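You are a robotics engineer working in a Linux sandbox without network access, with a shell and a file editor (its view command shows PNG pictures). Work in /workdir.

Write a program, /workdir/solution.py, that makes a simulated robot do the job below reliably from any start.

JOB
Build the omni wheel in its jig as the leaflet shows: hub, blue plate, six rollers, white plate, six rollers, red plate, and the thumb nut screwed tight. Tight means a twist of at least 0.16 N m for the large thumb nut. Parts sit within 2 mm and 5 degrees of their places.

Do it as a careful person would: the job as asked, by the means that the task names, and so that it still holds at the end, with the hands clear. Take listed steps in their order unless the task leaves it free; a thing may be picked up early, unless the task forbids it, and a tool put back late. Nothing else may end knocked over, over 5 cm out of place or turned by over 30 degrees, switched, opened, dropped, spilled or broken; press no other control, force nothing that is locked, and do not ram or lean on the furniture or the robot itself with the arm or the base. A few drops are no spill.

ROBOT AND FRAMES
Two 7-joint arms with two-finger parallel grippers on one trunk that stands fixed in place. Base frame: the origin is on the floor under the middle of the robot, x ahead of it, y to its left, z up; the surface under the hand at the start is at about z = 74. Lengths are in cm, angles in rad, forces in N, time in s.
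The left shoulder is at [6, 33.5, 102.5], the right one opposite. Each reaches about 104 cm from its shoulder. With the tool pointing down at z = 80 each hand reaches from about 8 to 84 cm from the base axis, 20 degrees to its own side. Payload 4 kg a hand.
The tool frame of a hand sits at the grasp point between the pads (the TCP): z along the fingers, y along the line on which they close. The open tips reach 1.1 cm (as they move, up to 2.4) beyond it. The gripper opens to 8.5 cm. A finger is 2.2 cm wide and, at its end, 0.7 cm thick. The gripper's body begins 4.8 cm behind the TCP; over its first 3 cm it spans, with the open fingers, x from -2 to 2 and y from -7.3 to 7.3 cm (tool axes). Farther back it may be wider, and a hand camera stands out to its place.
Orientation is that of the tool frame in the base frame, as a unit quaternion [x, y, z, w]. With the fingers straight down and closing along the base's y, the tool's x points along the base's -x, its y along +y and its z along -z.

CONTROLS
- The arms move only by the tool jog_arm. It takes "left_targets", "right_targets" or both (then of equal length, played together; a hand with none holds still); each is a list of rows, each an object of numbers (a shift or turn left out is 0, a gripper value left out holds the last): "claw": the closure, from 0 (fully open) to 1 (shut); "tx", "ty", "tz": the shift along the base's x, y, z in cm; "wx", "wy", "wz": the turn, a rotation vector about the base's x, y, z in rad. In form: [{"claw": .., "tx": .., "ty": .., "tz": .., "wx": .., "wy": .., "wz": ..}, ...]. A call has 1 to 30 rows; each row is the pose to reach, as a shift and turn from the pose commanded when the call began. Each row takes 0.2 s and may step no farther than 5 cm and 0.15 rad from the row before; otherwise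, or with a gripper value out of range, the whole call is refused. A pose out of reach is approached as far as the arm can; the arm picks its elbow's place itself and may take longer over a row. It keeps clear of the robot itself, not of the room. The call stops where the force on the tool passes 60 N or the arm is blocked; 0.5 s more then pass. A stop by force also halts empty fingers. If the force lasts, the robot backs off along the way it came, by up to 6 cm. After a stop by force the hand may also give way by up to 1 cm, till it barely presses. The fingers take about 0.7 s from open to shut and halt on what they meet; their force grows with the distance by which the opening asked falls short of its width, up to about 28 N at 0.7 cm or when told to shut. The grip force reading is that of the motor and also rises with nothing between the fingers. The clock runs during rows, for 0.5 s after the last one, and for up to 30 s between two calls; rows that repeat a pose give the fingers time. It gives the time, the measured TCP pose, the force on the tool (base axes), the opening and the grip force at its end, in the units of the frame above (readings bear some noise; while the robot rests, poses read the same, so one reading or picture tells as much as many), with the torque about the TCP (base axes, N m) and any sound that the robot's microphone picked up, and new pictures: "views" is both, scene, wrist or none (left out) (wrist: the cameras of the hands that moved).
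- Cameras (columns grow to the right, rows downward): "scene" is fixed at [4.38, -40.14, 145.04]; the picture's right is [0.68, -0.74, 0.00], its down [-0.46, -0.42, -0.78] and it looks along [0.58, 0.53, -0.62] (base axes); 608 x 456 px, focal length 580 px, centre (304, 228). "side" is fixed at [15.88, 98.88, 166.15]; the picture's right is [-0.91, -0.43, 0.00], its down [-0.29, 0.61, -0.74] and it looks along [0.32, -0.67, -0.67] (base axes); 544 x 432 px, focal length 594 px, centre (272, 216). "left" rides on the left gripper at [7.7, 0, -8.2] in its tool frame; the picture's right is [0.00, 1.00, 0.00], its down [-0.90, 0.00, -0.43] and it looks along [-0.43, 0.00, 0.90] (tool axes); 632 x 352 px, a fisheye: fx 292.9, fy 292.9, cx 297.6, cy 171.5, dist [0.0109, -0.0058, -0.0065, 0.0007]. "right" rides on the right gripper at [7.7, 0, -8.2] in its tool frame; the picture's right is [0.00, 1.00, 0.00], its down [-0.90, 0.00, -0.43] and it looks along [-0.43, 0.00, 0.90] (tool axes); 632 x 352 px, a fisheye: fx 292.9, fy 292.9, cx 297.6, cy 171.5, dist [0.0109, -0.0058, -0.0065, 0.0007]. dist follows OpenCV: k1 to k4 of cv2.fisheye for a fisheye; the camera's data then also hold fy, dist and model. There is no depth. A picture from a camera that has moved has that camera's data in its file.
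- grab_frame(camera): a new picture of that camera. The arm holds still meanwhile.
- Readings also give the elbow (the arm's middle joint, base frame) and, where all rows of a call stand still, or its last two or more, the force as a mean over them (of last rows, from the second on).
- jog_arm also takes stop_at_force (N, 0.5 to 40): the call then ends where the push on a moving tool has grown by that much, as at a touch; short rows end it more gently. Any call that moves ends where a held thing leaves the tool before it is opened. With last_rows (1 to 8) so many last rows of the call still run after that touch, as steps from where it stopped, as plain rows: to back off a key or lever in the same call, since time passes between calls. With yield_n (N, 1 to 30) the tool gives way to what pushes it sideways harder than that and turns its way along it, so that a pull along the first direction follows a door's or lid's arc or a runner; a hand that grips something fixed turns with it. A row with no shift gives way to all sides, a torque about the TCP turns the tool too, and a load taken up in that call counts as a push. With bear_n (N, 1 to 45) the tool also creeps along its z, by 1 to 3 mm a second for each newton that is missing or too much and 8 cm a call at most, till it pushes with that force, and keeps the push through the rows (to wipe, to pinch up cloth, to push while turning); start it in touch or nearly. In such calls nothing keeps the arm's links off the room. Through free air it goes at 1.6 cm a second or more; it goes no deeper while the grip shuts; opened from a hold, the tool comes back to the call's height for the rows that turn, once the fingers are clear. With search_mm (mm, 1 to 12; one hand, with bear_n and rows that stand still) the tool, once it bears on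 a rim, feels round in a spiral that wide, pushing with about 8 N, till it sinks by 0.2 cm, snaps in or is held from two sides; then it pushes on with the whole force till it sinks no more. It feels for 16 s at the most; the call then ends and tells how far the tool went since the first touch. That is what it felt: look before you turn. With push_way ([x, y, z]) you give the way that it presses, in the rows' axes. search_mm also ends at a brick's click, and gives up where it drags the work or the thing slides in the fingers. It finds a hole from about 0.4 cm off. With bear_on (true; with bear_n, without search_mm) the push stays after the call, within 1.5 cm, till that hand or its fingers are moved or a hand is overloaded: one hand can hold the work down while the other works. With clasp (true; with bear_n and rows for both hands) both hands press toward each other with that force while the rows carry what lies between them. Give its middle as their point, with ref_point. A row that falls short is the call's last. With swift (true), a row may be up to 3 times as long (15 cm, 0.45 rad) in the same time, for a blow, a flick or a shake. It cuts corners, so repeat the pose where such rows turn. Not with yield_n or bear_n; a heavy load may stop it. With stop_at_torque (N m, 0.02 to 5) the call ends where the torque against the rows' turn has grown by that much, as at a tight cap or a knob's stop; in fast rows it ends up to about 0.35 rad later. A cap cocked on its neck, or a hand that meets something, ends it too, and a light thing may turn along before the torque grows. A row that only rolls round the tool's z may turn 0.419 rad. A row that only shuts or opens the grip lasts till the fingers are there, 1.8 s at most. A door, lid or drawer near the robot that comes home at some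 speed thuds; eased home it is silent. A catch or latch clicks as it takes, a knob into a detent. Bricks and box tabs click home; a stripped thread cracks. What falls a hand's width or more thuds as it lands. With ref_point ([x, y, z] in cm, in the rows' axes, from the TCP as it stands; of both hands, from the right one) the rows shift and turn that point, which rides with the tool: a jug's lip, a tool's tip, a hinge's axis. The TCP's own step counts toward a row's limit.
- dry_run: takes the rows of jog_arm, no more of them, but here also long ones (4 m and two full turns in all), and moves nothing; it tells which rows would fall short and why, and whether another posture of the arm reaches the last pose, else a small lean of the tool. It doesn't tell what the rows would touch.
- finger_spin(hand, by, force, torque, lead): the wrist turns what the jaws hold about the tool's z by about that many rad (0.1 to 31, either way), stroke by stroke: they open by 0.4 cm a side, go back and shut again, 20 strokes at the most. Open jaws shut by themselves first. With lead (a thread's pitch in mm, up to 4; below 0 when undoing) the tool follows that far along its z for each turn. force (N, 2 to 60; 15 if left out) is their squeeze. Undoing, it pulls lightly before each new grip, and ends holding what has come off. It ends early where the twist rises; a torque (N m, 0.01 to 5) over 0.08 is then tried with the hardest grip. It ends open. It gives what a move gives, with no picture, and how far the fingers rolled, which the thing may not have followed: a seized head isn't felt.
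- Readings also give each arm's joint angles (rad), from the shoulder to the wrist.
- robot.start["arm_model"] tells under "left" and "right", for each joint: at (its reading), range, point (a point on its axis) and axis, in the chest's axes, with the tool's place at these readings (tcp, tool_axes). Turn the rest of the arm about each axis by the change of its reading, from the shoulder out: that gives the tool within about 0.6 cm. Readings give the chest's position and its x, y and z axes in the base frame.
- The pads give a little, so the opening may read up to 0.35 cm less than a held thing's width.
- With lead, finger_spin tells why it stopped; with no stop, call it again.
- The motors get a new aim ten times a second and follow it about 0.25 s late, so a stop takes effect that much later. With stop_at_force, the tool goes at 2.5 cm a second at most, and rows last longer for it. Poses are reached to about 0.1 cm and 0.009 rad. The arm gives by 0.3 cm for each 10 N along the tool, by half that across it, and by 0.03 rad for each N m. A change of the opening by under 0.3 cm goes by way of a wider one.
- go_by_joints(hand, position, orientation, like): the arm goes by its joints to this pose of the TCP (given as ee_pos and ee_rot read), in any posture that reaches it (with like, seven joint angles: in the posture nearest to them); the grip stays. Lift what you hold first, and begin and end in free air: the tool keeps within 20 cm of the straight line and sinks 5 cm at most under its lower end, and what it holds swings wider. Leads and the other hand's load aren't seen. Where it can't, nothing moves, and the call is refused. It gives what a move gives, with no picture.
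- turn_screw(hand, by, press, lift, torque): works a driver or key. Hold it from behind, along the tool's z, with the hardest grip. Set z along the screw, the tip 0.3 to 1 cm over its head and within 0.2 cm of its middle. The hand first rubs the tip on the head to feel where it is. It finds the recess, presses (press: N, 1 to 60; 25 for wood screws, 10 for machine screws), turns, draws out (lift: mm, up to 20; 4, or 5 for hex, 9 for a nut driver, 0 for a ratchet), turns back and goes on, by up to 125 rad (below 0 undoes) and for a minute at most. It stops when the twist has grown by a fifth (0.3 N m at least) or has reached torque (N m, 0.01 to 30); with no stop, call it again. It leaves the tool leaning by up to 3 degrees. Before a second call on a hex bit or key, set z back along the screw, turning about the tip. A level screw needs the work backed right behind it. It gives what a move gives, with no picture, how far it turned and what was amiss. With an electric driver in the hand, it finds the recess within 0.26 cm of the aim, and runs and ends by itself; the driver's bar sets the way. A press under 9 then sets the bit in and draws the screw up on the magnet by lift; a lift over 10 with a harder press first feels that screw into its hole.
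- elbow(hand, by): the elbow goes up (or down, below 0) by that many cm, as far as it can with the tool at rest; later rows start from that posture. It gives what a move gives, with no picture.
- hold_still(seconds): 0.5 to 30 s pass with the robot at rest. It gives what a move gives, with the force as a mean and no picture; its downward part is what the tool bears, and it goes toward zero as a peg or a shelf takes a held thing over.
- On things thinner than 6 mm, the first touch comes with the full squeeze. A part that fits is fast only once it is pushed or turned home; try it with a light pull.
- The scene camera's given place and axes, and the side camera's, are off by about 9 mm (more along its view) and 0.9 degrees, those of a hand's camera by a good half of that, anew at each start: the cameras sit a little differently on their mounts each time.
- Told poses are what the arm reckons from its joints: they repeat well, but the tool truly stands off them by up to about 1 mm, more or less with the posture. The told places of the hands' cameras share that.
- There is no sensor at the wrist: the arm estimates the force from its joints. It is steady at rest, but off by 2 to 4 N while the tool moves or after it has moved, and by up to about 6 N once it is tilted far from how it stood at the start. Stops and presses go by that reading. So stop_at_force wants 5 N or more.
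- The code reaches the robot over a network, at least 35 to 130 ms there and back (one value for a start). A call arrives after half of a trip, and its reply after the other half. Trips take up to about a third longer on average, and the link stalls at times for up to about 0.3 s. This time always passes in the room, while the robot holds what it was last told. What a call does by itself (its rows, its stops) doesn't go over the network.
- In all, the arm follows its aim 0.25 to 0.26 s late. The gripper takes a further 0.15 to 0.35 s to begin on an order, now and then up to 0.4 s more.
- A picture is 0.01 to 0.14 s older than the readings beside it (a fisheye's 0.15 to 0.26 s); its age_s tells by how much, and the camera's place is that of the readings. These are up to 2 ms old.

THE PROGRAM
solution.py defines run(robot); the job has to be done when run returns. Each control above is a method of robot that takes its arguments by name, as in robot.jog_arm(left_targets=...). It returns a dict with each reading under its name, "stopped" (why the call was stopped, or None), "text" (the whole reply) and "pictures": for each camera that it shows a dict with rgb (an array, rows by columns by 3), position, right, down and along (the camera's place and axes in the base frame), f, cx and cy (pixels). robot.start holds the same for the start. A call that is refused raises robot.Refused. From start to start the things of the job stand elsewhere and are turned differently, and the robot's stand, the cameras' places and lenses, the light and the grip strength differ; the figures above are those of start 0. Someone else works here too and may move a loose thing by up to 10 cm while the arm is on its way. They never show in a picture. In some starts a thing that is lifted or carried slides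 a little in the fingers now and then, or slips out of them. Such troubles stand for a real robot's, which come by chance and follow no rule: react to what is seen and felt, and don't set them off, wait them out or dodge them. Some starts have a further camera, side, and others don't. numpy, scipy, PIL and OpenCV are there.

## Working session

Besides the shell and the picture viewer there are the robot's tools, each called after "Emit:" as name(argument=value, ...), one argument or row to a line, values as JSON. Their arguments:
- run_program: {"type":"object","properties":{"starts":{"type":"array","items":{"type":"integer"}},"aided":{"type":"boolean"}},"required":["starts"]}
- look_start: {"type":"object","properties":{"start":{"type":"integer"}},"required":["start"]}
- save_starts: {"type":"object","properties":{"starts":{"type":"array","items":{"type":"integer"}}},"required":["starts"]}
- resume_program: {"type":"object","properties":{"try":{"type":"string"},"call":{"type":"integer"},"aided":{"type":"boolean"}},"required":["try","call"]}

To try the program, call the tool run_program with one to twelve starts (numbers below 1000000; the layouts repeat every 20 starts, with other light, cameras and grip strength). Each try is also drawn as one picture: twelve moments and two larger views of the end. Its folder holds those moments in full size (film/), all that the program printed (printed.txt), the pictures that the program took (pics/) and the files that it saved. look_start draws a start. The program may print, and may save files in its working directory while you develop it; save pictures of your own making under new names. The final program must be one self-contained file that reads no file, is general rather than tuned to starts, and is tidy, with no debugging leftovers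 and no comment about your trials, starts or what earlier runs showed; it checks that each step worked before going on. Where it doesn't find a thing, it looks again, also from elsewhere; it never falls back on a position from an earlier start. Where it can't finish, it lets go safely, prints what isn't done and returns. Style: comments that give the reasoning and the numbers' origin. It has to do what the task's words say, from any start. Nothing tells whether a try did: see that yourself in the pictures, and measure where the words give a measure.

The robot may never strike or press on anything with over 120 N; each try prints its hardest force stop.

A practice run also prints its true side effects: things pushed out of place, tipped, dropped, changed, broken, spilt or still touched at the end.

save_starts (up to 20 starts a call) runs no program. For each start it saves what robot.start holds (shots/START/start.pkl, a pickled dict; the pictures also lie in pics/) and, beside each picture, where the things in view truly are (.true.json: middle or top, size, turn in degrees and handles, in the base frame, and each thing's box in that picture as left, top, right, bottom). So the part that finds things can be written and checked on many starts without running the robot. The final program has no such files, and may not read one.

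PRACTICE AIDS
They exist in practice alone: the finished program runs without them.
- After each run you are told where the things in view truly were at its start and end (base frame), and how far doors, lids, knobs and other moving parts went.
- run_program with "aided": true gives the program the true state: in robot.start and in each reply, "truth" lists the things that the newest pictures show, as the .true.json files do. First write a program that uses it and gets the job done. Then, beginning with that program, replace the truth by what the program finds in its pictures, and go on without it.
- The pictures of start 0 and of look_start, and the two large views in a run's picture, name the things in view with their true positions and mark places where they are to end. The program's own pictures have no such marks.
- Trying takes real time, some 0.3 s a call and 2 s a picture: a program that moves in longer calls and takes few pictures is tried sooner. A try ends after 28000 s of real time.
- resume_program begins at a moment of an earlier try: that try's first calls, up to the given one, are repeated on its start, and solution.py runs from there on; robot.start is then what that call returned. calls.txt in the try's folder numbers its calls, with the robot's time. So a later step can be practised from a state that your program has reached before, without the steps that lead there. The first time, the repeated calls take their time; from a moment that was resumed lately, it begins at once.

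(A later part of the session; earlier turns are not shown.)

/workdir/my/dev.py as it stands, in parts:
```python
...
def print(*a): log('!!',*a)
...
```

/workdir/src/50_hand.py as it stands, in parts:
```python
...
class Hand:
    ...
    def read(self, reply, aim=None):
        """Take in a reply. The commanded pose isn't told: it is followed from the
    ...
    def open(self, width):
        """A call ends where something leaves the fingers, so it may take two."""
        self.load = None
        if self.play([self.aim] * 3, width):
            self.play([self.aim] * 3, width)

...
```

```bash
cd /workdir && sed -n 1340,1790p solution.py
```

```text
# ---------------------------------------------------------------- the job

# From this far behind a grip the camera sees the part 15 cm away, at 0.5 mm a pixel.
HOVER = 4.0
# The fingers open by this much to let go: enough to clear the part, too little to meet its neighbours.
LET_GO = 0.8
# The twist asked for is 0.16 N m; a third more covers the error of the arm's estimate.
TIGHT = 0.22
# Prices only rank plans. Taking a part twice costs as much as leaning the tool by 0.75 rad.
REGRIP = 15
# What it costs to have less room than so much around the gripper. Under 1.5 mm, it may well bump.
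CROWDING = (0, np.inf), (0.15, 25), (0.3, 4), (0.8, 1.5), (1.5, 0.5)
# Places of the right and the left hand from which their pictures overlap on the table.
SURVEY_SPOTS = ((38, -38), (58, -28), (44, -12)), ((38, 38), (62, 36), (62, 8), (38, 5))


class Job:
    def __init__(self, robot):
        self.robot, self.bench = robot, Bench()
        self.hands = [Hand(robot, "right"), Hand(robot, "left")]
        self.hand = self.hands[0]
        # Each survey has the cameras turned another way, and so sees what the last one missed.
        self.survey_rolls = cycle((0.4, 1.5, 5.2, 2.8))
        self.tight = self.straight = False

    # ---- planning

    def cheapest(self, hand, poses, openings, but=(), limit=np.inf):
        """The price and the best of some tool poses: in reach, upright, with room
        around the gripper and little turning. What the tool is lined up with is kept."""
        def effort(T):
            lean = tilt_of(T @ DOWN)
            turning = abs(hand.roll(T) - hand.roll(hand.aim))
            return 2 * (lean > 0.04) + 10 * lean * (1 + lean) + 0.3 * turning + 3 * (not hand.lined_up(T))

        envelope = np.vstack([Fingers(width).envelope() for width in openings])
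        best = np.inf, None
        for price, T in sorted(((effort(T), T) for T in poses if hand.reaches(T)), key=itemgetter(0)):
            if price >= min(best[0], limit):
                break
            points = apply(T, envelope)
            if points[:, 2].min() > TABLE + 0.1:
                crowding = next((extra for margin, extra in CROWDING if self.bench.covers(points, margin, but)), 0)
                best = min(best, (price + crowding, T), key=itemgetter(0))
        return best

    def plan_seat(self, hand, part, hold):
        """The price and the tool pose for putting a part that is held so in the wheel."""
        how = HANDLING[part.shape]
        goals = [seat @ twin @ inv(hold) for seat in self.bench.seats(part) for twin in how.twins]
        goals = [T for T in goals if tilt_of(T @ DOWN) < how.seat_lean and not end_on(part, hold)]
        if part.shape is NUT:
            # Amid the last joint's range there is room for the first turn on the thread.
            goals = [T for T in goals if abs(hand.roll(T) - np.pi) < 0.35]
        wheel = [self.bench.jig, *(plate for plate in self.bench.plates if plate.seated)]
        return self.cheapest(hand, goals, [how.width + 0.3], [part, *wheel])

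    def plan_rest(self, hand, part, hold):
        """The price and the tool pose for setting a part down on the table, on its side only as a last resort."""
        spot, plans = self.bench.free_spot(part), []
        for rank, tilt in enumerate(HANDLING[part.shape].rests):
            rests = [pose(turn=angle * hold[1, :3]) for angle in {tilt, -tilt}]
            goals = [spot @ turn @ rise(-lowest(part.shape, rest)) @ rest @ inv(hold)
                     for rest in rests for turn in turns(12)]
            price, goal = self.cheapest(hand, goals, widths(part, hold), [part])
            plans.append((price + REGRIP * (rank + 3 * (tilt > 1)), goal))
        return min(plans, key=itemgetter(0))

    def plan_grip(self, part, for_seat):
        """The hand, its pose and the hold for a grip with which the part can also be put down:
        in its seat or, at the price of a second grip, on the table."""
        best = (np.inf,)
        for (extra, hold, grips), hand in product(ways_to_hold(part), self.hands):
            extra += 0.1 * norm(part.middle - hand.shoulder) + 0.5 * (hand is not self.hand)
            limit = best[0] - extra - 3   # putting it down costs at least 3
            price, grip = self.cheapest(hand, grips if limit > 0 else [], widths(part, hold), [part], limit)
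            price += extra
            if for_seat and price < best[0]:
                best = min(best, (price + self.plan_seat(hand, part, hold)[0], hand, grip, hold), key=itemgetter(0))
            price += REGRIP
            if price < best[0]:
                best = min(best, (price + self.plan_rest(hand, part, hold)[0], hand, grip, hold), key=itemgetter(0))
        if best[0] == np.inf:
            # Rollers are all alike, so one that is hemmed in can wait till the others are gone.
            self.bench.rollers.sort(key=lambda roller: roller is part)
            part.lost = part is self.bench.unseated()[0]
            raise Trouble("no hand can get at it")
        return best[1:]

    # ---- moving and looking about

    def use(self, hand):
        """One hand works at a time; the other waits at its side of the table."""
        if hand is not self.hand:
            self.travel(self.hand.home)
            self.hand = hand

    def travel(self, goal, width=None):
        """Go over what is in the way, no higher than needed, so that a part that slips doesn't fall far."""
        hand = self.hand
        points = np.vstack([Fingers(hand.width).envelope(), Fingers(width or hand.width).envelope()])
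        if hand.load:
            points = np.vstack([points, apply(hand.hold, body(hand.load.shape))])
        pace = 2.0 if hand.load else 4.0   # for each row, which makes 10 or 20 cm a second
        stops = [hand.aim, *hand.way(hand.aim, goal, pace)]
        sweeps = [np.vstack([apply(T, points) for T in (A, *hand.way(A, B, 1.5))]) for A, B in pairwise(stops)]
        shifts = [self.bench.shift_to_clear(sweep, [hand.load]) for sweep in sweeps]
        stops = [pose(max(pair, key=norm)) @ T for T, pair in zip(stops, pairwise([shifts[0], *shifts, shifts[-1]]))]
        up, down = rise(shifts[0][2]) @ hand.aim, rise(shifts[-1][2]) @ goal
        across = [T for A, B in pairwise([up, *stops, down]) if norm(A - B) > 0.01 for T in hand.way(A, B, 1.1 * pace)]
        stopped = hand.play(hand.way(hand.aim, up, 1.5) + across + hand.way(down, goal, 1.2) + [goal] * 2, width)
        if stopped or norm(hand.tool - goal) > 1:
            hand.failed.append(goal)
            raise Trouble(stopped or "the arm fell short")

    def survey(self):
        """Pictures of the whole table. The fingers show at several openings, which calibrates the cameras."""
        views, turn = [], next(self.survey_rolls)
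        for hand, spots in zip(self.hands, SURVEY_SPOTS):
            self.use(hand)
            own = []
            for (x, y), width in zip(spots, (FULL_OPENING, 6.0, 3.0, FULL_OPENING)):
                place = np.array([x, y, TABLE + 28])
                self.travel(tool_pose(place, heading(place - hand.shoulder) + hand.sign * turn), width)
                own.append(hand.look())
            if hand.mount_share < 0.8:
                hand.mount, hand.mount_share = max((hand.mount, hand.mount_share), calibrate(own), key=itemgetter(1))
            for view in own:
                view.mount = hand.mount
            views += own
        self.bench.take_stock(views)
        return views

    def look_around(self, point):
        """Pictures of a spot from three sides, with the tips 17 cm over the table."""
        self.use(min(self.hands, key=lambda hand: norm(point - hand.shoulder) + 15 * (hand is not self.hand)))
        hand, views = self.hand, []
        out = unit((point - hand.shoulder) * (1, 1, 0))
        place = np.r_[point[:2], TABLE + 18] - out * max(0, norm((point - hand.shoulder)[:2]) - 66)
        for turn in sorted((0.3, 2.4, 4.5), reverse=bool(hand.roll(hand.aim) > 2.4)):
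            poses = [tool_pose(place - back * out, heading(out) + hand.sign * turn) for back in (0, 4, 8, 12)]
            goal = next((T for T in poses if self.cheapest(hand, [T], [FULL_OPENING])[0] < np.inf), None)
            if goal is not None:
                self.travel(goal, FULL_OPENING)
                views.append(hand.look())
        return views

    def search(self, part):
        """Look for a lost part around its last place and, unless that leaves no doubt, on the whole table."""
        bench, best = self.bench, NOTHING
        if part.place is not None and not part.racked:
            views = self.look_around(part.middle)
            if views:
                best = bench.spot_fallen(part, views, part.middle[[0, 0, 1, 1]] + (-16, 16, -16, 16))
        for _ in range(2):
            if best[1] < SURE:
                views = self.survey()
                if not part.lost:
                    return
                best = max(best, bench.spot_fallen(part, views, bench.area()), key=itemgetter(1))
        if not bench.update(part, *best):
            raise Trouble("it was not found")
        part.racked = False

    # ---- taking a part

    def sight(self, part, for_seat):
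        """Bring a hand over a part and find it afresh, for it may have been moved. Gives the grip and the hold."""
        hand, grip, hold = self.plan_grip(part, for_seat)
        for _ in range(4):
            self.use(hand)
            opening, views = widths(part, hold)[1], []
            if not part.racked:
                # A second picture, from the side, tells the height.
                sides = [grip @ pose((x, y, -HOVER - 3)) for x in (0, 4) for y in (7, -7)]
                side = self.cheapest(hand, sides, [opening])[1]
                if side is not None:
                    self.travel(side, opening)
                    views.append(hand.look())
            self.travel(grip @ rise(-HOVER), opening)
            if not self.bench.refine(part, [hand.look(), *views]):
                break
            hand, grip, hold = self.plan_grip(part, for_seat)
            if hand is self.hand and hand.lined_up(grip) and widths(part, hold)[1] == opening:
                return grip, hold
        raise part.miss("it is not where it was", trust=0.5)

    def pinch_notches(self, grip):
        """Feed the fingers into a plate's notches, which leave them half a millimetre a side; where
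        they catch on the corners, try beside. Wide open fingers are shorter, so the tool dips for it."""
        hand, opening, inside = self.hand, self.hand.width, 2 * Plate.STEP - 0.5
        dip = Fingers.reach(2 * Plate.NOTCH) - Fingers.reach(inside)
        for x in either_way(0.07, 0.14):
            if hand.move(grip @ level(x, 0, dip), step=0.3, stop_at_force=TOUCH):
                break
            hand.settle(hand.aim)
            hand.play([hand.aim] * 3, inside)
            if hand.width < inside + 0.2 and not hand.move(hand.aim @ rise(-dip)) and hand.pinch(2 * Plate.NOTCH):
                return True
            hand.open(opening)
        return False

    def grasp(self, part, grip, width):
        """Go down to a grip and shut; if that doesn't get the part, open and come back."""
        hand = self.hand
        hover, opening = hand.aim, hand.width
        if hand.move(grip @ rise(-2.5), grip, step=0.45, stop_at_force=TOUCH):
            hand.failed.append(grip)
        elif self.pinch_notches(grip) if part in self.bench.plates else hand.pinch(width):
            return
        hand.open(opening)
        hand.move(hover, step=1.5)
        raise part.miss("the grip missed", trust=0.8)

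    def pick(self, part, for_seat):
        grip, hold = self.sight(part, for_seat)
        self.grasp(part, grip, widths(part, hold)[0])
        hand = self.hand
        # The pads centre the part between them; the other ways it stays where it was.
        hand.hold = pose((inv(hand.tool) @ grip)[:3, 3] * (1, 0, 1)) @ hold
        hand.load, part.racked = part, False
        blue = self.bench.plates[0]
        out = part.middle - blue.place[:3, 3]
        if blue.seated and out[2] < -BLUE.thick and norm(out) < Plate.RIM + part.shape.size:
            # What has fallen under the wheel is drawn out sideways, or it would lift the wheel.
            hand.move(level(*3.5 * unit(out[:2]), 0.2) @ hand.aim, step=0.45, stop_at_force=TOUCH)

    # ---- putting it down

    def release(self, opening):
        self.hand.open(opening)
        self.hand.move(self.hand.aim @ rise(-HOVER), step=1.0)

    def set_down(self):
        """Lower the held part till it touches, and let go."""
        hand, part = self.hand, self.hand.load
        hand.move(rise(TABLE - 0.6 - lowest(part.shape, part.place)) @ hand.aim, step=0.15, stop_at_force=TOUCH)
        self.release(widths(part, hand.hold)[1])

    def set_aside(self):
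        goal = self.plan_rest(self.hand, self.hand.load, self.hand.hold)[1]
        if goal is not None:
            self.travel(rise(1.2) @ goal)
        self.set_down()

    def look_at_load(self):
        """One picture tells how the part sits in the fingers, where it may have slid, and
        where its base is; errors of the camera's pose cancel between the two."""
        hand, part = self.hand, self.hand.load
        view = hand.look()
        guesses = [view.tool @ level(x, 0, 0) @ hand.hold for x in either_way(0.25, 0.5, 0.75)]
        place, share = self.bench.measure(part, [view], guesses, HELD[part.shape], [NARROW])
        if share < SURE:
            slid = self.bench.measure(part, [view], slides(part.shape, hand.hold, view), HELD[part.shape])
            if slid[1] > share + 0.2:   # the best of so many poses fits a little better by chance
                place, share = slid
        if share > MET:
            hand.hold, part.place = inv(view.tool) @ place, place
        self.bench.refine_base(part, [view])
        return share > MET

    def insert(self, goal):
        """Lower the held part into its seat, aiming finely 2 mm over the rim. Tells whether it got past that."""
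        hand, shape = self.hand, self.hand.load.shape
        lead = HANDLING[shape].lead
        entry = rise(lead + 0.2) @ goal
        if hand.move(entry, step=0.4, stop_at_force=TOUCH):
            return False
        hand.settle(entry)
        if shape is NUT:
            self.start_thread(goal)
            return True
        return self.lay_roller(goal, lead) if shape is ROLLER else self.join_hexagons(goal, lead)

    def lay_roller(self, goal, lead):
        """The tips stop on the plate, with the barrel in its pocket and the pins just over their slots."""
        hand = self.hand
        short = self.bench.top_plate().place[2, 3] - apply(goal, Fingers(hand.width).envelope())[:, 2].min()
        hand.move(rise(short) @ goal, step=0.1, stop_at_force=TOUCH)
        return (hand.tool - goal)[2, 3] < max(short + 0.18, lead - 0.15)

    def join_hexagons(self, goal, lead):
        """Creep over the rim, then slide home. Heights are known to 3 mm."""
        hand = self.hand
        for _ in range(3):
            if (hand.tool - goal)[2, 3] > lead - 0.3:
                hand.move(rise(lead - 0.45) @ goal, step=0.08, stop_at_force=TOUCH)
            if (hand.tool - goal)[2, 3] < lead - 0.3:
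                hand.move(rise(-0.1) @ goal, step=0.25, stop_at_force=TOUCH + 1.5)   # the flats rub
            if (hand.tool - goal)[2, 3] < 0.3:
                break
            # The hexagons have 0.3 mm of play, less than the arm's error: feel for the way in.
            hand.play([hand.aim] * 3, bear_n=10, search_mm=2.5, push_way=[0, 0, -1])
            goal = level(*(hand.tool - goal)[:2, 3], 0) @ goal
        return (hand.tool - goal)[2, 3] < lead - 0.3

    def start_thread(self, goal):
        """Bear lightly on the stud and give the nut a third of a turn about its own axis,
        wherever it sits in the fingers, so that it stays on when they let go."""
        hand = self.hand
        hand.move(rise(-0.3) @ goal, step=0.08, stop_at_force=TOUCH)
        nut = hand.aim @ hand.hold
        hand.play([nut @ level(0, 0, -0.12 * k, -2.2 * k) @ inv(hand.hold) for k in np.linspace(0.05, 1, 20)])

    def check(self, part):
        """See that a part lies in its seat."""
        bench, views = self.bench, [self.hand.look()]
        bench.refine_base(part, views)
        guesses = [bench.nearest_seat(part), levelled(part.place)]
        if part.shape is ROLLER:
            # With one end on its pocket's rim a roller leans by 15 degrees, yet looks much like a seated one.
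            guesses += [guesses[0] @ rise(0.45) @ pitch(lean) for lean in (0.26, -0.26)]
        seen = bench.update(part, *bench.measure(part, views, guesses, SEATED[part.shape], [NARROW]))
        part.seated = seen and bench.in_seat(part)
        if not part.seated:
            part.lost = True
            raise Trouble("it does not show in its seat")

    def seat(self):
        """Put the held part in the wheel, or aside if this grip doesn't allow that. Later tries go a little
        to either side along the tool's x, which one picture can mistake for a change of height."""
        hand, part = self.hand, self.hand.load
        goal = self.plan_seat(hand, part, hand.hold)[1]
        # Against the white plate a held roller measures 0.4 mm short of its place along that x.
        bias = 0.04 * (part.shape is ROLLER and self.bench.top_plate().shape is WHITE)
        for tries, x in enumerate(-bias - np.array([0, *either_way(0.08, 0.16)])):
            if goal is None:
                break
            self.travel(rise(HANDLING[part.shape].lead + 1.3) @ goal)
            sure = self.look_at_load() or tries > 0
            goal = self.plan_seat(hand, part, hand.hold)[1]
            if sure and goal is not None and hand.lined_up(goal) and self.insert(goal @ level(x, 0, 0)):
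                self.release(hand.width + LET_GO)
                self.check(part)
                return
        self.set_aside()

    # ---- the nut

    def nut_grip(self):
        """The tool over the seated nut, amid the last joint's range, with the tips at the disc's underside."""
        place = self.bench.nut.place[:3, 3] + (Fingers.reach(2 * NUT.RIM) - NUT.DISC) * UP
        return tool_pose(place, heading(place - self.hand.shoulder) + np.pi)

    def tighten(self):
        """Screw the nut on till it shows down on the plate and has twice stood the twist there."""
        hand, bench, nut, how = self.hand, self.bench, self.bench.nut, HANDLING[NUT]
        plate, proofs = bench.top_plate(), 0
        self.travel(self.nut_grip() @ rise(-HOVER), how.width + LET_GO)
        for _ in range(8):
            hand.move(self.nut_grip(), step=0.45, stop_at_force=TOUCH)
            # The thread measures 1.5 mm a turn, so the stud takes about five; look after every two.
            reply = hand.read(self.robot.finger_spin(hand=hand.side, by=12, lead=1.5, torque=TIGHT))
            hand.unwind()
            if not bench.refine(nut, [hand.look()]) or not bench.in_seat(nut):
                nut.seated, nut.lost = False, True
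                raise Trouble("the nut does not show on the stud")
            down = (nut.place - plate.place)[2, 3] < NUT.HIGH + 0.25
            proofs += down and "rose to the torque" in (reply["stopped"] or "")
            if proofs == 2:
                self.tight = True
                return
        raise Trouble("the nut does not get tight")

    def straighten(self):
        """Tightening drags the wheel through the hexagons' play, up to 5 degrees, which is 4 mm
        at the rollers. Turn it back by the nut; that takes far less twist than would undo it."""
        hand, bench, how = self.hand, self.bench, HANDLING[NUT]
        self.travel(self.nut_grip() @ rise(-HOVER), how.width + LET_GO)
        for allowed in (0.012, 0.02, 0.035):   # 0.6, 1 and 1.8 mm at the rollers
            views = [hand.look()]
            if not (bench.refine(bench.top_plate(), views) and bench.refine(bench.nut, views)):
                raise Trouble("the wheel does not show")
            twist = bench.twist()
            if abs(twist) < allowed:
                self.straight = True
                return
            self.grasp(bench.nut, self.nut_grip(), how.width)
            hand.play([hand.aim @ spin(k * twist) for k in np.linspace(0.1, 1, 10)], stop_at_torque=TIGHT)
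            self.release(how.width + LET_GO)
        self.tight = False
        raise Trouble("the nut may have turned without the wheel")

    # ---- the whole

    def step(self):
        """Do the next thing that is due, whatever state the last step left."""
        bench, nut, load = self.bench, self.bench.nut, self.hand.load
        due = next(iter(bench.unseated()), None)
        if self.tight:
            self.straighten()
        elif due is None:
            self.tighten()
        elif load is due:
            self.seat()
        elif load:
            self.set_aside()
        elif due.lost:
            self.search(due)
            due.seated = bench.in_seat(due)   # it may have fallen right in
        elif nut.lost and nut.place is not None:
            self.search(nut)
        elif not nut.lost and apart(nut.place, bench.jig.place) < 9.5:
            # The wheel, 6.3 cm in radius, and the fingers around it would cover the nut.
            self.pick(nut, for_seat=nut is due)
        else:
            self.pick(due, for_seat=True)

    def attempt(self, task, action, *arguments):
        """A mishap, a refused call or a computation that breaks down only costs this try."""
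        try:
            action(*arguments)
        except (Trouble, self.robot.Refused, ValueError, cv2.error) as trouble:
            print(f"{task}: {trouble}")

    def build(self):
        for hand in self.hands:
            self.attempt("unfolding", hand.unfold)
        for _ in range(4):
            if any(thing.lost for thing in self.bench.things):
                self.attempt("looking", self.survey)
        if self.bench.jig.lost:
            print("The jig was not found.")
            return
        tries = Counter()
        # A part takes two steps, up to six where it has to be gripped anew; the rest are for mishaps.
        while self.undone() and tries[self.undone()[0]] < 16:
            tries[self.undone()[0]] += 1
            self.attempt(self.undone()[0], self.step)

    def withdraw(self):
        for put_down in (self.set_aside, self.set_down):
            if self.hand.load:
                self.attempt("letting go", put_down)
        self.attempt("withdrawing", self.travel, self.hand.home)

    def undone(self):
        return ([part.name for part in self.bench.unseated()]
                + ["tightening"] * (not self.tight) + ["straightening"] * (not self.straight))


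def run(robot):
    job = Job(robot)
    try:
        job.build()
    finally:
        job.withdraw()
        print("Not done: " + ", ".join(job.undone()) if job.undone() else "The wheel is built and its nut is tight.")
```

```bash
cd /workdir && tail -c 200 src/40_find.py | cat -A | tail -4; head -3 src/50_hand.py | cat -A
python - <<'E'
import re
p='/workdir/src/40_find.py'; s=open(p).read()
q='/workdir/src/50_hand.py'; t=open(q).read()
n=len(s)-len(s.rstrip('\n'))+len(t)-len(t.lstrip('\n'))
if n<3: open(p,'w').write(s+'\n'*(3-n))
E
my/build.sh
python - <<'E'
import ast,re,collections
src=open('/workdir/solution.py').read()
tree=ast.parse(src)
defs=set()
for n in ast.walk(tree):
    if isinstance(n,(ast.FunctionDef,ast.ClassDef)): defs.add(n.name)
    if isinstance(n,(ast.Import,ast.ImportFrom)):
        for a in n.names: defs.add(a.asname or a.name)
    if isinstance(n,ast.Name) and isinstance(n.ctx,ast.Store): defs.add(n.id)
    if isinstance(n,ast.Attribute) and isinstance(n.ctx,ast.Store): defs.add(n.attr)
used=collections.Counter()
for n in ast.walk(tree):
    if isinstance(n,ast.Name) and isinstance(n.ctx,ast.Load): used[n.id]+=1
    if isinstance(n,ast.Attribute) and isinstance(n.ctx,ast.Load): used[n.attr]+=1
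print('unused:',[d for d in defs if not used[d]])
print(re.findall(r'.*(?:open\(|truth|pickle|import os|trial|start \d).*',src))
print([i for i,m in enumerate(re.finditer(r'[^\n]\n\n(?:def |class |# ----------)',src))])
E
cp solution.py final_candidate_1.py; md5sum solution.py
```

```text
        score = scores(poses, 1 + 8 * size)$
        best = np.argmax(score.reshape(-1, 12), axis=1) + np.arange(0, len(score), 12)$
    return poses[best[np.argsort(-score[best])]]$
$
# ------------------------------------------------------------------ hands$
$
DOWN = np.diag([-1.0, 1, -1, 1])$
1788 solution.py
unused: ['run', '_', '__init__']
['    def open(self, width):', '            hand.open(opening)', '        hand.open(opening)', '        self.hand.open(opening)']
[0]
18986996a6f4500f8017ad0fe16aad1c  solution.py
```

```bash
cd /workdir && python - <<'E'
import re
src=open('/workdir/solution.py').read()
for m in re.finditer(r'[^\n]\n\n(?:def |class |# ----------)',src): print(repr(src[m.start()-60:m.end()+60]))
E
```

```text
'\nTABLE = 74.0   # the height of its top, as the job states it\n\n# ------------------------------------------------------------------ pos'
```

Emit:
run_program(
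  starts=[100,101,102,103,104,105,106,107,108,109],
)

```text
start 100: the program ran to its end; ended at 760 s after 347 calls; force stops 0; side effects: none; picture: runs/019_start100/film.png
truly, at the start (base frame, cm): hex hub middle [74.9, 35.9, 77.2], turned -11.0 degrees; lower plate middle [44.9, 26.3, 76.5], turned -83.0 degrees; roller middle [64.3, -25.9, 76.2], turned 157.0 degrees; roller middle [60.0, -24.1, 76.2], turned 157.0 degrees; roller middle [55.8, -22.2, 76.2], turned 157.0 degrees; roller middle [51.6, -20.4, 76.2], turned 157.0 degrees; roller middle [66.6, -20.4, 76.2], turned 157.0 degrees; roller middle [62.4, -18.5, 76.2], turned 157.0 degrees; middle plate middle [43.3, 39.8, 77.2], turned -83.0 degrees; roller middle [58.2, -16.7, 76.2], turned 157.0 degrees; roller middle [54.0, -14.9, 76.2], turned 157.0 degrees; roller middle [69.0, -14.9, 76.2], turned 157.0 degrees; roller middle [64.8, -13.0, 76.2], turned 157.0 degrees; roller middle [60.6, -11.2, 76.2], turned 157.0 degrees; roller middle [56.3, -9.4, 76.2], turned 157.0 degrees; upper plate middle [57.8, 27.8, 76.4], turned -83.0 degrees
truly, at the end (base frame, cm): hex hub middle [54.5, 5.0, 77.7], turned -31.0 degrees; lower plate middle [54.5, 5.0, 76.3], turned -90.0 degrees; roller middle [50.0, 2.4, 76.5], turned 30.0 degrees; roller middle [58.9, 7.5, 76.5], turned 30.0 degrees; roller middle [59.0, 2.4, 76.5], turned 149.0 degrees; roller middle [50.1, 7.6, 76.5], turned 149.0 degrees; roller middle [54.5, 10.1, 76.5], turned -90.0 degrees; roller middle [54.5, -0.2, 76.5], turned 90.0 degrees; middle plate middle [54.5, 5.0, 78.0], turned -90.0 degrees; roller middle [49.3, 5.0, 78.9], turned 180.0 degrees; roller middle [59.7, 5.0, 78.9], turned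 0.0 degrees; roller middle [57.0, 0.6, 78.9], turned -60.0 degrees; roller middle [51.9, 9.5, 78.9], turned 120.0 degrees; roller middle [57.1, 9.5, 78.9], turned -120.0 degrees; roller middle [51.9, 0.5, 78.9], turned -120.0 degrees; upper plate middle [54.5, 5.0, 79.6], turned -90.0 degrees
The wheel is built and its nut is tight.

start 101: the program ran to its end; ended at 700 s after 343 calls; force stops 0; side effects: none; picture: runs/019_start101/film.png
truly, at the start (base frame, cm): hex hub middle [57.5, -0.3, 77.6], turned -144.0 degrees; lower plate middle [53.0, 12.6, 76.5], turned -91.0 degrees; roller middle [68.8, -31.5, 76.2], turned -170.0 degrees; roller middle [64.3, -32.3, 76.2], turned -170.0 degrees; roller middle [59.8, -33.1, 76.2], turned -170.0 degrees; roller middle [55.2, -33.9, 76.2], turned -170.0 degrees; roller middle [67.7, -25.6, 76.2], turned -170.0 degrees; roller middle [63.2, -26.4, 76.2], turned -170.0 degrees; middle plate middle [53.2, 26.2, 77.2], turned -91.0 degrees; roller middle [58.7, -27.2, 76.2], turned -170.0 degrees; roller middle [54.2, -28.0, 76.2], turned -170.0 degrees; roller middle [66.7, -19.7, 76.2], turned -170.0 degrees; roller middle [62.2, -20.5, 76.2], turned -170.0 degrees; roller middle [57.6, -21.3, 76.2], turned -170.0 degrees; roller middle [53.1, -22.1, 76.2], turned -170.0 degrees; upper plate middle [66.0, 12.5, 76.4], turned -91.0 degrees
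truly, at the end (base frame, cm): hex hub middle [54.5, -5.0, 77.7], turned -150.0 degrees; lower plate middle [54.5, -5.0, 76.3], turned -90.0 degrees; roller middle [50.1, -7.5, 76.5], turned -151.0 degrees; roller middle [54.5, 0.2, 76.5], turned 90.0 degrees; roller middle [54.5, -10.1, 76.5], turned -90.0 degrees; roller middle [59.0, -7.6, 76.5], turned 150.0 degrees; roller middle [50.1, -2.4, 76.5], turned -30.0 degrees; middle plate middle [54.5, -5.0, 78.0], turned -90.0 degrees; roller middle [57.1, -0.5, 78.9], turned -120.0 degrees; roller middle [52.0, -9.4, 78.9], turned 60.0 degrees; roller middle [59.6, -5.0, 78.9], turned 0.0 degrees; roller middle [49.4, -5.0, 78.9], turned -180.0 degrees; roller middle [57.1, -9.4, 78.9], turned 120.0 degrees; roller middle [52.0, -0.5, 78.9], turned 120.0 degrees; upper plate middle [54.5, -5.0, 79.6], turned -90.0 degrees; large thumb nut middle [54.5, -5.0, 80.8], turned -78.0 degrees
The wheel is built and its nut is tight.

start 102: the program ran to its end; ended at 722 s after 340 calls; force stops 0; side effects: none; picture: runs/019_start102/film.png
truly, at the start (base frame, cm): hex hub middle [51.7, 11.2, 77.2], turned 146.0 degrees; lower plate middle [62.8, 17.7, 76.5], turned -90.0 degrees; roller middle [60.3, -29.0, 76.2], turned 145.0 degrees; roller middle [56.6, -26.4, 76.2], turned 145.0 degrees; roller middle [52.8, -23.7, 76.2], turned 145.0 degrees; roller middle [49.1, -21.1, 76.2], turned 145.0 degrees; roller middle [63.8, -24.2, 76.2], turned 145.0 degrees; roller middle [60.1, -21.5, 76.2], turned 145.0 degrees; middle plate middle [62.8, 31.3, 77.2], turned -90.0 degrees; roller middle [56.3, -18.8, 76.2], turned 145.0 degrees; roller middle [52.6, -16.2, 76.2], turned 145.0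 degrees; roller middle [67.3, -19.3, 76.2], turned 145.0 degrees; roller middle [63.5, -16.6, 76.2], turned 145.0 degrees; roller middle [59.8, -13.9, 76.2], turned 145.0 degrees; roller middle [56.0, -11.3, 76.2], turned 145.0 degrees; upper plate middle [75.8, 17.7, 76.4], turned -90.0 degrees
truly, at the end (base frame, cm): hex hub middle [64.5, 0.0, 77.7], turned 151.0 degrees; lower plate middle [64.5, 0.0, 76.3], turned -90.0 degrees; roller middle [69.0, -2.6, 76.5], turned 150.0 degrees; roller middle [60.0, 2.5, 76.5], turned 150.0 degrees; roller middle [60.0, -2.6, 76.5], turned 30.0 degrees; roller middle [64.5, -5.1, 76.5], turned 90.0 degrees; roller middle [64.4, 5.1, 76.5], turned 90.0 degrees; roller middle [68.9, 2.6, 76.5], turned -149.0 degrees; middle plate middle [64.5, 0.0, 78.0], turned -90.0 degrees; roller middle [59.4, 0.0, 78.9], turned -180.0 degrees; roller middle [67.1, -4.5, 78.9], turned 120.0 degrees; roller middle [61.9, 4.4, 78.9], turned 120.0 degrees; roller middle [61.9, -4.5, 78.9], turned -120.0 degrees; roller middle [69.6, 0.0, 78.9], turned 180.0 degrees; roller middle [67.0, 4.5, 78.9], turned -120.0 degrees; upper plate middle [64.5, 0.0, 79.6], turned -90.0 degrees
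The wheel is built and its nut is tight.

start 103: the program ran to its end; ended at 746 s after 356 calls; force stops 0; side effects: none; picture: runs/019_start103/film.png
truly, at the start (base frame, cm): hex hub middle [45.5, -2.2, 77.2], turned -88.0 degrees; lower plate middle [54.5, 8.4, 76.5], turned -90.0 degrees; roller middle [55.5, -35.8, 76.2], turned -156.0 degrees; roller middle [51.3, -37.7, 76.2], turned -156.0 degrees; roller middle [47.1, -39.6, 76.2], turned -156.0 degrees; roller middle [42.8, -41.4, 76.2], turned -156.0 degrees; roller middle [53.0, -30.4, 76.2], turned -156.0 degrees; roller middle [48.8, -32.2, 76.2], turned -156.0 degrees; middle plate middle [54.5, 22.0, 77.2], turned -90.0 degrees; roller middle [44.6, -34.1, 76.2], turned -156.0 degrees; roller middle [40.4, -35.9, 76.2], turned -156.0 degrees; roller middle [50.6, -24.9, 76.2], turned -156.0 degrees; roller middle [46.4, -26.7, 76.2], turned -156.0 degrees; roller middle [42.2, -28.6, 76.2], turned -156.0 degrees; roller middle [38.0, -30.4, 76.2], turned -156.0 degrees; upper plate middle [67.5, 8.3, 76.4], turned -90.0 degrees
truly, at the end (base frame, cm): hex hub middle [54.5, -10.0, 77.7], turned -89.0 degrees; lower plate middle [54.5, -10.0, 76.3], turned -89.0 degrees; roller middle [50.1, -12.6, 76.5], turned -149.0 degrees; roller middle [59.0, -7.4, 76.5], turned -149.0 degrees; roller middle [54.5, -4.9, 76.5], turned -89.0 degrees; roller middle [54.6, -15.2, 76.5], turned -90.0 degrees; roller middle [59.0, -12.5, 76.5], turned 151.0 degrees; roller middle [50.0, -7.5, 76.5], turned 151.0 degrees; middle plate middle [54.5, -10.0, 78.0], turned -89.0 degrees; roller middle [57.0, -5.6, 78.9], turned 61.0 degrees; roller middle [52.0, -14.5, 78.9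], turned 60.0 degrees; roller middle [59.7, -10.0, 78.9], turned 0.0 degrees; roller middle [49.4, -10.1, 78.9], turned 1.0 degrees; roller middle [57.2, -14.5, 78.9], turned 121.0 degrees; roller middle [51.9, -5.6, 78.9], turned 121.0 degrees; upper plate middle [54.5, -10.0, 79.6], turned -90.0 degrees
The wheel is built and its nut is tight.

start 104: the program ran to its end; ended at 714 s after 353 calls; force stops 0; side effects: none; picture: runs/019_start104/film.png
truly, at the start (base frame, cm): hex hub middle [32.3, 16.4, 77.2], turned 34.0 degrees; lower plate middle [52.8, 17.7, 76.5], turned -90.0 degrees; roller middle [63.9, -26.3, 76.2], turned -171.0 degrees; roller middle [59.4, -27.1, 76.2], turned -171.0 degrees; roller middle [54.9, -27.8, 76.2], turned -171.0 degrees; roller middle [50.3, -28.6, 76.2], turned -171.0 degrees; roller middle [63.0, -20.4, 76.2], turned -171.0 degrees; roller middle [58.4, -21.2, 76.2], turned -171.0 degrees; middle plate middle [52.8, 31.3, 77.2], turned -90.0 degrees; roller middle [53.9, -21.9, 76.2], turned -171.0 degrees; roller middle [49.4, -22.6, 76.2], turned -171.0 degrees; roller middle [62.0, -14.5, 76.2], turned -171.0 degrees; roller middle [57.5, -15.2, 76.2], turned -171.0 degrees; roller middle [52.9, -16.0, 76.2], turned -171.0 degrees; roller middle [48.4, -16.7, 76.2], turned -171.0 degrees; upper plate middle [65.8, 17.7, 76.4], turned -90.0 degrees
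truly, at the end (base frame, cm): hex hub middle [54.5, 0.0, 77.7], turned 30.0 degrees; lower plate middle [54.5, 0.0, 76.3], turned -90.0 degrees; roller middle [59.0, 2.6, 76.5], turned 30.0 degrees; roller middle [50.1, -2.5, 76.5], turned -150.0 degrees; roller middle [54.6, 5.1, 76.5], turned 90.0 degrees; roller middle [54.5, -5.1, 76.5], turned -91.0 degrees; roller middle [59.0, -2.5, 76.5], turned -30.0 degrees; roller middle [50.1, 2.6, 76.5], turned 150.0 degrees; middle plate middle [54.5, 0.0, 78.0], turned -90.0 degrees; roller middle [57.1, 4.5, 78.9], turned 59.0 degrees; roller middle [59.6, 0.0, 78.9], turned -1.0 degrees; roller middle [49.4, 0.1, 78.9], turned 0.0 degrees; roller middle [52.0, -4.4, 78.9], turned -121.0 degrees; roller middle [57.0, -4.4, 78.9], turned 120.0 degrees; roller middle [52.0, 4.5, 78.9], turned -60.0 degrees; upper plate middle [54.5, 0.0, 79.6], turned -90.0 degrees
The wheel is built and its nut is tight.

start 105: the program ran to its end; ended at 781 s after 369 calls; force stops 0; side effects: none; picture: runs/019_start105/film.png
truly, at the start (base frame, cm): hex hub middle [70.0, 8.6, 77.2], turned 63.0 degrees; lower plate middle [49.8, 29.4, 76.5], turned -92.0 degrees; roller middle [61.2, -18.0, 76.2], turned -168.0 degrees; roller middle [56.7, -19.0, 76.2], turned -168.0 degrees; roller middle [52.2, -19.9, 76.2], turned -168.0 degrees; roller middle [47.7, -20.9, 76.2], turned -168.0 degrees; roller middle [59.9, -12.1, 76.2], turned -168.0 degrees; roller middle [55.4, -13.1, 76.2], turned -168.0 degrees; middle plate middle [50.1, 43.0, 77.2], turned -92.0 degrees; roller middle [50.9, -14.1, 76.2], turned -168.0 degrees; roller middle [46.4, -15.1, 76.2], turned -168.0 degrees; roller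 middle [58.6, -6.3, 76.2], turned -168.0 degrees; roller middle [54.1, -7.2, 76.2], turned -168.0 degrees; roller middle [49.6, -8.2, 76.2], turned -168.0 degrees; roller middle [45.1, -9.2, 76.2], turned -168.0 degrees; upper plate middle [62.8, 29.0, 76.4], turned -92.0 degrees
truly, at the end (base frame, cm): hex hub middle [59.5, 10.0, 77.7], turned 30.0 degrees; lower plate middle [59.5, 10.0, 76.3], turned -91.0 degrees; roller middle [55.1, 7.5, 76.5], turned -151.0 degrees; roller middle [59.5, 4.9, 76.5], turned -90.0 degrees; roller middle [64.0, 7.4, 76.5], turned 149.0 degrees; roller middle [55.1, 12.7, 76.5], turned 149.0 degrees; roller middle [64.1, 12.6, 76.5], turned -151.0 degrees; roller middle [59.6, 15.2, 76.5], turned -90.0 degrees; middle plate middle [59.5, 10.0, 78.0], turned -151.0 degrees; roller middle [54.4, 10.1, 78.9], turned 179.0 degrees; roller middle [56.9, 5.6, 78.9], turned -121.0 degrees; roller middle [62.1, 5.5, 78.9], turned 119.0 degrees; roller middle [57.0, 14.5, 78.9], turned -60.0 degrees; roller middle [62.1, 14.5, 78.9], turned -120.0 degrees; roller middle [64.6, 10.0, 78.9], turned 180.0 degrees; upper plate middle [59.5, 10.0, 79.6], turned -90.0 degrees
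thumb nut: the grip missed
The wheel is built and its nut is tight.

start 106: the program ran to its end; ended at 715 s after 350 calls; force stops 0; side effects: none; picture: runs/019_start106/film.png
truly, at the start (base frame, cm): hex hub middle [69.0, 4.4, 77.2], turned 100.0 degrees; lower plate middle [59.0, 18.1, 76.5], turned -91.0 degrees; roller middle [57.9, -28.5, 76.2], turned 179.0 degrees; roller middle [53.3, -28.3, 76.2], turned 179.0 degrees; roller middle [48.7, -28.2, 76.2], turned 179.0 degrees; roller middle [44.1, -28.1, 76.2], turned 179.0 degrees; roller middle [58.0, -22.5, 76.2], turned 179.0 degrees; roller middle [53.4, -22.3, 76.2], turned 179.0 degrees; middle plate middle [59.3, 31.7, 77.2], turned -91.0 degrees; roller middle [48.8, -22.2, 76.2], turned 179.0 degrees; roller middle [44.2, -22.1, 76.2], turned 179.0 degrees; roller middle [58.2, -16.5, 76.2], turned 179.0 degrees; roller middle [53.6, -16.3, 76.2], turned 179.0 degrees; roller middle [49.0, -16.2, 76.2], turned 179.0 degrees; roller middle [44.4, -16.1, 76.2], turned 179.0 degrees; upper plate middle [72.0, 17.8, 76.4], turned -91.0 degrees
truly, at the end (base frame, cm): hex hub middle [59.5, 0.0, 77.7], turned 90.0 degrees; lower plate middle [59.5, 0.0, 76.3], turned -90.0 degrees; roller middle [55.1, -2.5, 76.5], turned -150.0 degrees; roller middle [64.0, 2.6, 76.5], turned -150.0 degrees; roller middle [64.0, -2.6, 76.5], turned 150.0 degrees; roller middle [55.0, 2.6, 76.5], turned 150.0 degrees; roller middle [59.5, 5.2, 76.5], turned -90.0 degrees; roller middle [59.5, -5.1, 76.5], turned -90.0 degrees; middle plate middle [59.5, 0.0, 78.0], turned -90.0 degrees; roller middle [64.6, 0.0, 78.9], turned -180.0 degrees; roller middle [54.3, 0.0,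 78.9], turned 180.0 degrees; roller middle [62.1, 4.5, 78.9], turned 60.0 degrees; roller middle [57.0, -4.4, 78.9], turned -120.0 degrees; roller middle [62.1, -4.5, 78.9], turned 120.0 degrees; roller middle [56.9, 4.5, 78.9], turned -60.0 degrees; upper plate middle [59.5, 0.0, 79.6], turned -90.0 degrees
The wheel is built and its nut is tight.

start 107: the program ran to its end; ended at 738 s after 353 calls; force stops 0; side effects: none; picture: runs/019_start107/film.png
truly, at the start (base frame, cm): hex hub middle [73.3, 46.8, 77.2], turned -26.0 degrees; lower plate middle [48.7, 25.1, 76.5], turned -73.0 degrees; roller middle [53.9, -23.2, 76.2], turned 156.0 degrees; roller middle [49.7, -21.4, 76.2], turned 156.0 degrees; roller middle [45.5, -19.5, 76.2], turned 156.0 degrees; roller middle [41.3, -17.6, 76.2], turned 156.0 degrees; roller middle [56.3, -17.7, 76.2], turned 156.0 degrees; roller middle [52.1, -15.9, 76.2], turned 156.0 degrees; middle plate middle [44.8, 38.2, 77.2], turned -73.0 degrees; roller middle [47.9, -14.0, 76.2], turned 156.0 degrees; roller middle [43.7, -12.2, 76.2], turned 156.0 degrees; roller middle [58.8, -12.3, 76.2], turned 156.0 degrees; roller middle [54.6, -10.4, 76.2], turned 156.0 degrees; roller middle [50.4, -8.5, 76.2], turned 156.0 degrees; roller middle [46.1, -6.7, 76.2], turned 156.0 degrees; upper plate middle [61.2, 28.9, 76.4], turned -73.0 degrees
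truly, at the end (base frame, cm): hex hub middle [59.5, 5.0, 77.7], turned -90.0 degrees; lower plate middle [59.5, 5.0, 76.3], turned -91.0 degrees; roller middle [64.0, 2.4, 76.5], turned 149.0 degrees; roller middle [55.1, 7.7, 76.5], turned -31.0 degrees; roller middle [55.0, 2.5, 76.5], turned 29.0 degrees; roller middle [64.0, 7.5, 76.5], turned -151.0 degrees; roller middle [59.6, 10.2, 76.5], turned -90.0 degrees; roller middle [59.5, -0.1, 76.5], turned 89.0 degrees; middle plate middle [59.5, 5.0, 78.0], turned -90.0 degrees; roller middle [54.3, 5.1, 78.9], turned 179.0 degrees; roller middle [64.6, 5.0, 78.9], turned 179.0 degrees; roller middle [62.0, 0.6, 78.9], turned 119.0 degrees; roller middle [57.0, 9.5, 78.9], turned 120.0 degrees; roller middle [62.1, 9.5, 78.9], turned -121.0 degrees; roller middle [56.9, 0.6, 78.9], turned -121.0 degrees; upper plate middle [59.5, 5.0, 79.6], turned -90.0 degrees
roller 3: it does not show in its seat
The wheel is built and its nut is tight.

start 108: the program ran to its end; ended at 770 s after 366 calls; force stops 0; side effects: none; picture: runs/019_start108/film.png
truly, at the start (base frame, cm): hex hub middle [80.9, 24.6, 77.2], turned -71.0 degrees; lower plate middle [41.0, 11.2, 76.5], turned -86.0 degrees; roller middle [66.2, -33.4, 76.2], turned -164.0 degrees; roller middle [61.8, -34.6, 76.2], turned -164.0 degrees; roller middle [57.3, -35.9, 76.2], turned -164.0 degrees; roller middle [52.9, -37.1, 76.2], turned -164.0 degrees; roller middle [64.6, -27.6, 76.2], turned -164.0 degrees; roller middle [60.2, -28.8, 76.2], turned -164.0 degrees; middle plate middle [40.1, 24.8, 77.2], turned -86.0 degrees; roller middle [55.7, -30.1, 76.2], turned -164.0 degrees; roller middle [51.3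, -31.3, 76.2], turned -164.0 degrees; roller middle [63.0, -21.8, 76.2], turned -164.0 degrees; roller middle [58.5, -23.1, 76.2], turned -164.0 degrees; roller middle [54.1, -24.3, 76.2], turned -164.0 degrees; roller middle [49.7, -25.5, 76.2], turned -164.0 degrees; upper plate middle [54.0, 12.0, 76.4], turned -86.0 degrees
truly, at the end (base frame, cm): hex hub middle [54.5, -5.0, 77.7], turned -89.0 degrees; lower plate middle [54.5, -5.0, 76.3], turned -90.0 degrees; roller middle [59.0, -2.4, 76.5], turned -149.0 degrees; roller middle [50.1, -7.6, 76.5], turned -150.0 degrees; roller middle [54.5, 0.1, 76.5], turned -90.0 degrees; roller middle [54.6, -10.2, 76.5], turned -90.0 degrees; roller middle [59.0, -7.6, 76.5], turned 150.0 degrees; roller middle [50.1, -2.5, 76.5], turned 150.0 degrees; middle plate middle [54.5, -5.0, 78.0], turned -89.0 degrees; roller middle [57.1, -0.5, 78.9], turned -119.0 degrees; roller middle [52.0, -9.5, 78.9], turned -119.0 degrees; roller middle [59.7, -5.0, 78.9], turned -179.0 degrees; roller middle [49.4, -5.0, 78.9], turned -179.0 degrees; roller middle [57.1, -9.4, 78.9], turned -58.0 degrees; roller middle [51.9, -0.6, 78.9], turned 121.0 degrees; upper plate middle [54.5, -5.0, 79.6], turned -89.0 degrees
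The wheel is built and its nut is tight.

start 109: the program ran to its end; ended at 819 s after 374 calls; force stops 0; side effects: none; picture: runs/019_start109/film.png
truly, at the start (base frame, cm): hex hub middle [69.9, 7.8, 77.2], turned 58.0 degrees; lower plate middle [52.2, 22.7, 76.5], turned -91.0 degrees; roller middle [63.2, -21.6, 76.2], turned -167.0 degrees; roller middle [58.7, -22.7, 76.2], turned -167.0 degrees; roller middle [54.3, -23.7, 76.2], turned -167.0 degrees; roller middle [49.8, -24.7, 76.2], turned -167.0 degrees; roller middle [61.9, -15.8, 76.2], turned -167.0 degrees; roller middle [57.4, -16.8, 76.2], turned -167.0 degrees; middle plate middle [52.4, 36.3, 77.2], turned -91.0 degrees; roller middle [52.9, -17.8, 76.2], turned -167.0 degrees; roller middle [48.4, -18.9, 76.2], turned -167.0 degrees; roller middle [60.5, -9.9, 76.2], turned -167.0 degrees; roller middle [56.1, -11.0, 76.2], turned -167.0 degrees; roller middle [51.6, -12.0, 76.2], turned -167.0 degrees; roller middle [47.1, -13.0, 76.2], turned -167.0 degrees; upper plate middle [65.2, 22.6, 76.4], turned -91.0 degrees
truly, at the end (base frame, cm): hex hub middle [59.5, 5.0, 77.7], turned 30.0 degrees; lower plate middle [59.5, 5.0, 76.3], turned -90.0 degrees; roller middle [64.1, 7.6, 76.5], turned -150.0 degrees; roller middle [55.1, 2.5, 76.5], turned -150.0 degrees; roller middle [59.6, 10.2, 76.5], turned -90.0 degrees; roller middle [59.5, -0.1, 76.5], turned 90.0 degrees; roller middle [64.0, 2.4, 76.5], turned 150.0 degrees; roller middle [55.1, 7.7, 76.5], turned 149.0 degrees; middle plate middle [59.5, 5.0, 78.0], turned -30.0 degrees; roller middle [62.1, 9.5, 78.9], turned -120.0 degrees; roller middle [64.7, 5.0, 78.9], turned 180.0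 degrees; roller middle [54.4, 5.1, 78.9], turned 180.0 degrees; roller middle [56.9, 0.6, 78.9], turned -120.0 degrees; roller middle [62.1, 0.6, 78.9], turned 120.0 degrees; roller middle [57.0, 9.5, 78.9], turned 119.0 degrees; upper plate middle [59.5, 5.0, 79.6], turned -90.0 degrees
roller 6: it does not show in its seat
The wheel is built and its nut is tight.
```

```bash
cd /workdir; ls runs/019_start105 runs/019_start105/film | head -40; ls runs/019_start105/pics | tail -12; tail -45 runs/019_start105/calls.txt | cut -c1-220
```

```text
runs/019_start105:
calls.txt
film
film.png
pics
printed.txt
solution.py

runs/019_start105/film:
00_0s.png
01_28s.png
02_78s.png
03_104s.png
04_132s.png
05_163s.png
06_232s.png
07_289s.png
08_365s.png
09_459s.png
10_649s.png
11_781s.png
394_left.json
394_left.png
399_left.json
399_left.png
404_left.json
404_left.png
408_left.json
408_left.png
410_left.json
410_left.png
416_left.json
416_left.png
325 562.3 s jog_arm
326 562.4 s grab_frame
327 565.5 s jog_arm
328 567.2 s jog_arm
329 572.6 s jog_arm
330 572.7 s grab_frame
331 574.4 s jog_arm
332 575.1 s jog_arm
333 575.9 s jog_arm
334 576.6 s jog_arm
335 577.4 s jog_arm
336 578.1 s jog_arm
337 578.9 s jog_arm
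338 579.7 s jog_arm
339 582.0 s jog_arm
340 586.6 s jog_arm
341 588.6 s jog_arm
342 590.5 s jog_arm
343 590.6 s grab_frame
344 596.1 s jog_arm
345 598.9 s jog_arm
346 649.2 s finger_spin
347 653.6 s jog_arm
348 653.6 s grab_frame
349 655.2 s jog_arm
350 705.5 s finger_spin
351 709.7 s jog_arm
352 709.8 s grab_frame
353 711.6 s jog_arm
354 743.5 s finger_spin
355 747.1 s jog_arm
356 747.1 s grab_frame
357 748.7 s jog_arm
358 761.3 s finger_spin
359 762.5 s jog_arm
360 762.5 s grab_frame
361 764.6 s jog_arm
362 764.7 s grab_frame
363 767.7 s jog_arm
364 769.4 s jog_arm
365 772.0 s jog_arm
366 773.5 s jog_arm
367 775.5 s jog_arm
368 775.6 s grab_frame
369 780.9 s jog_arm
```

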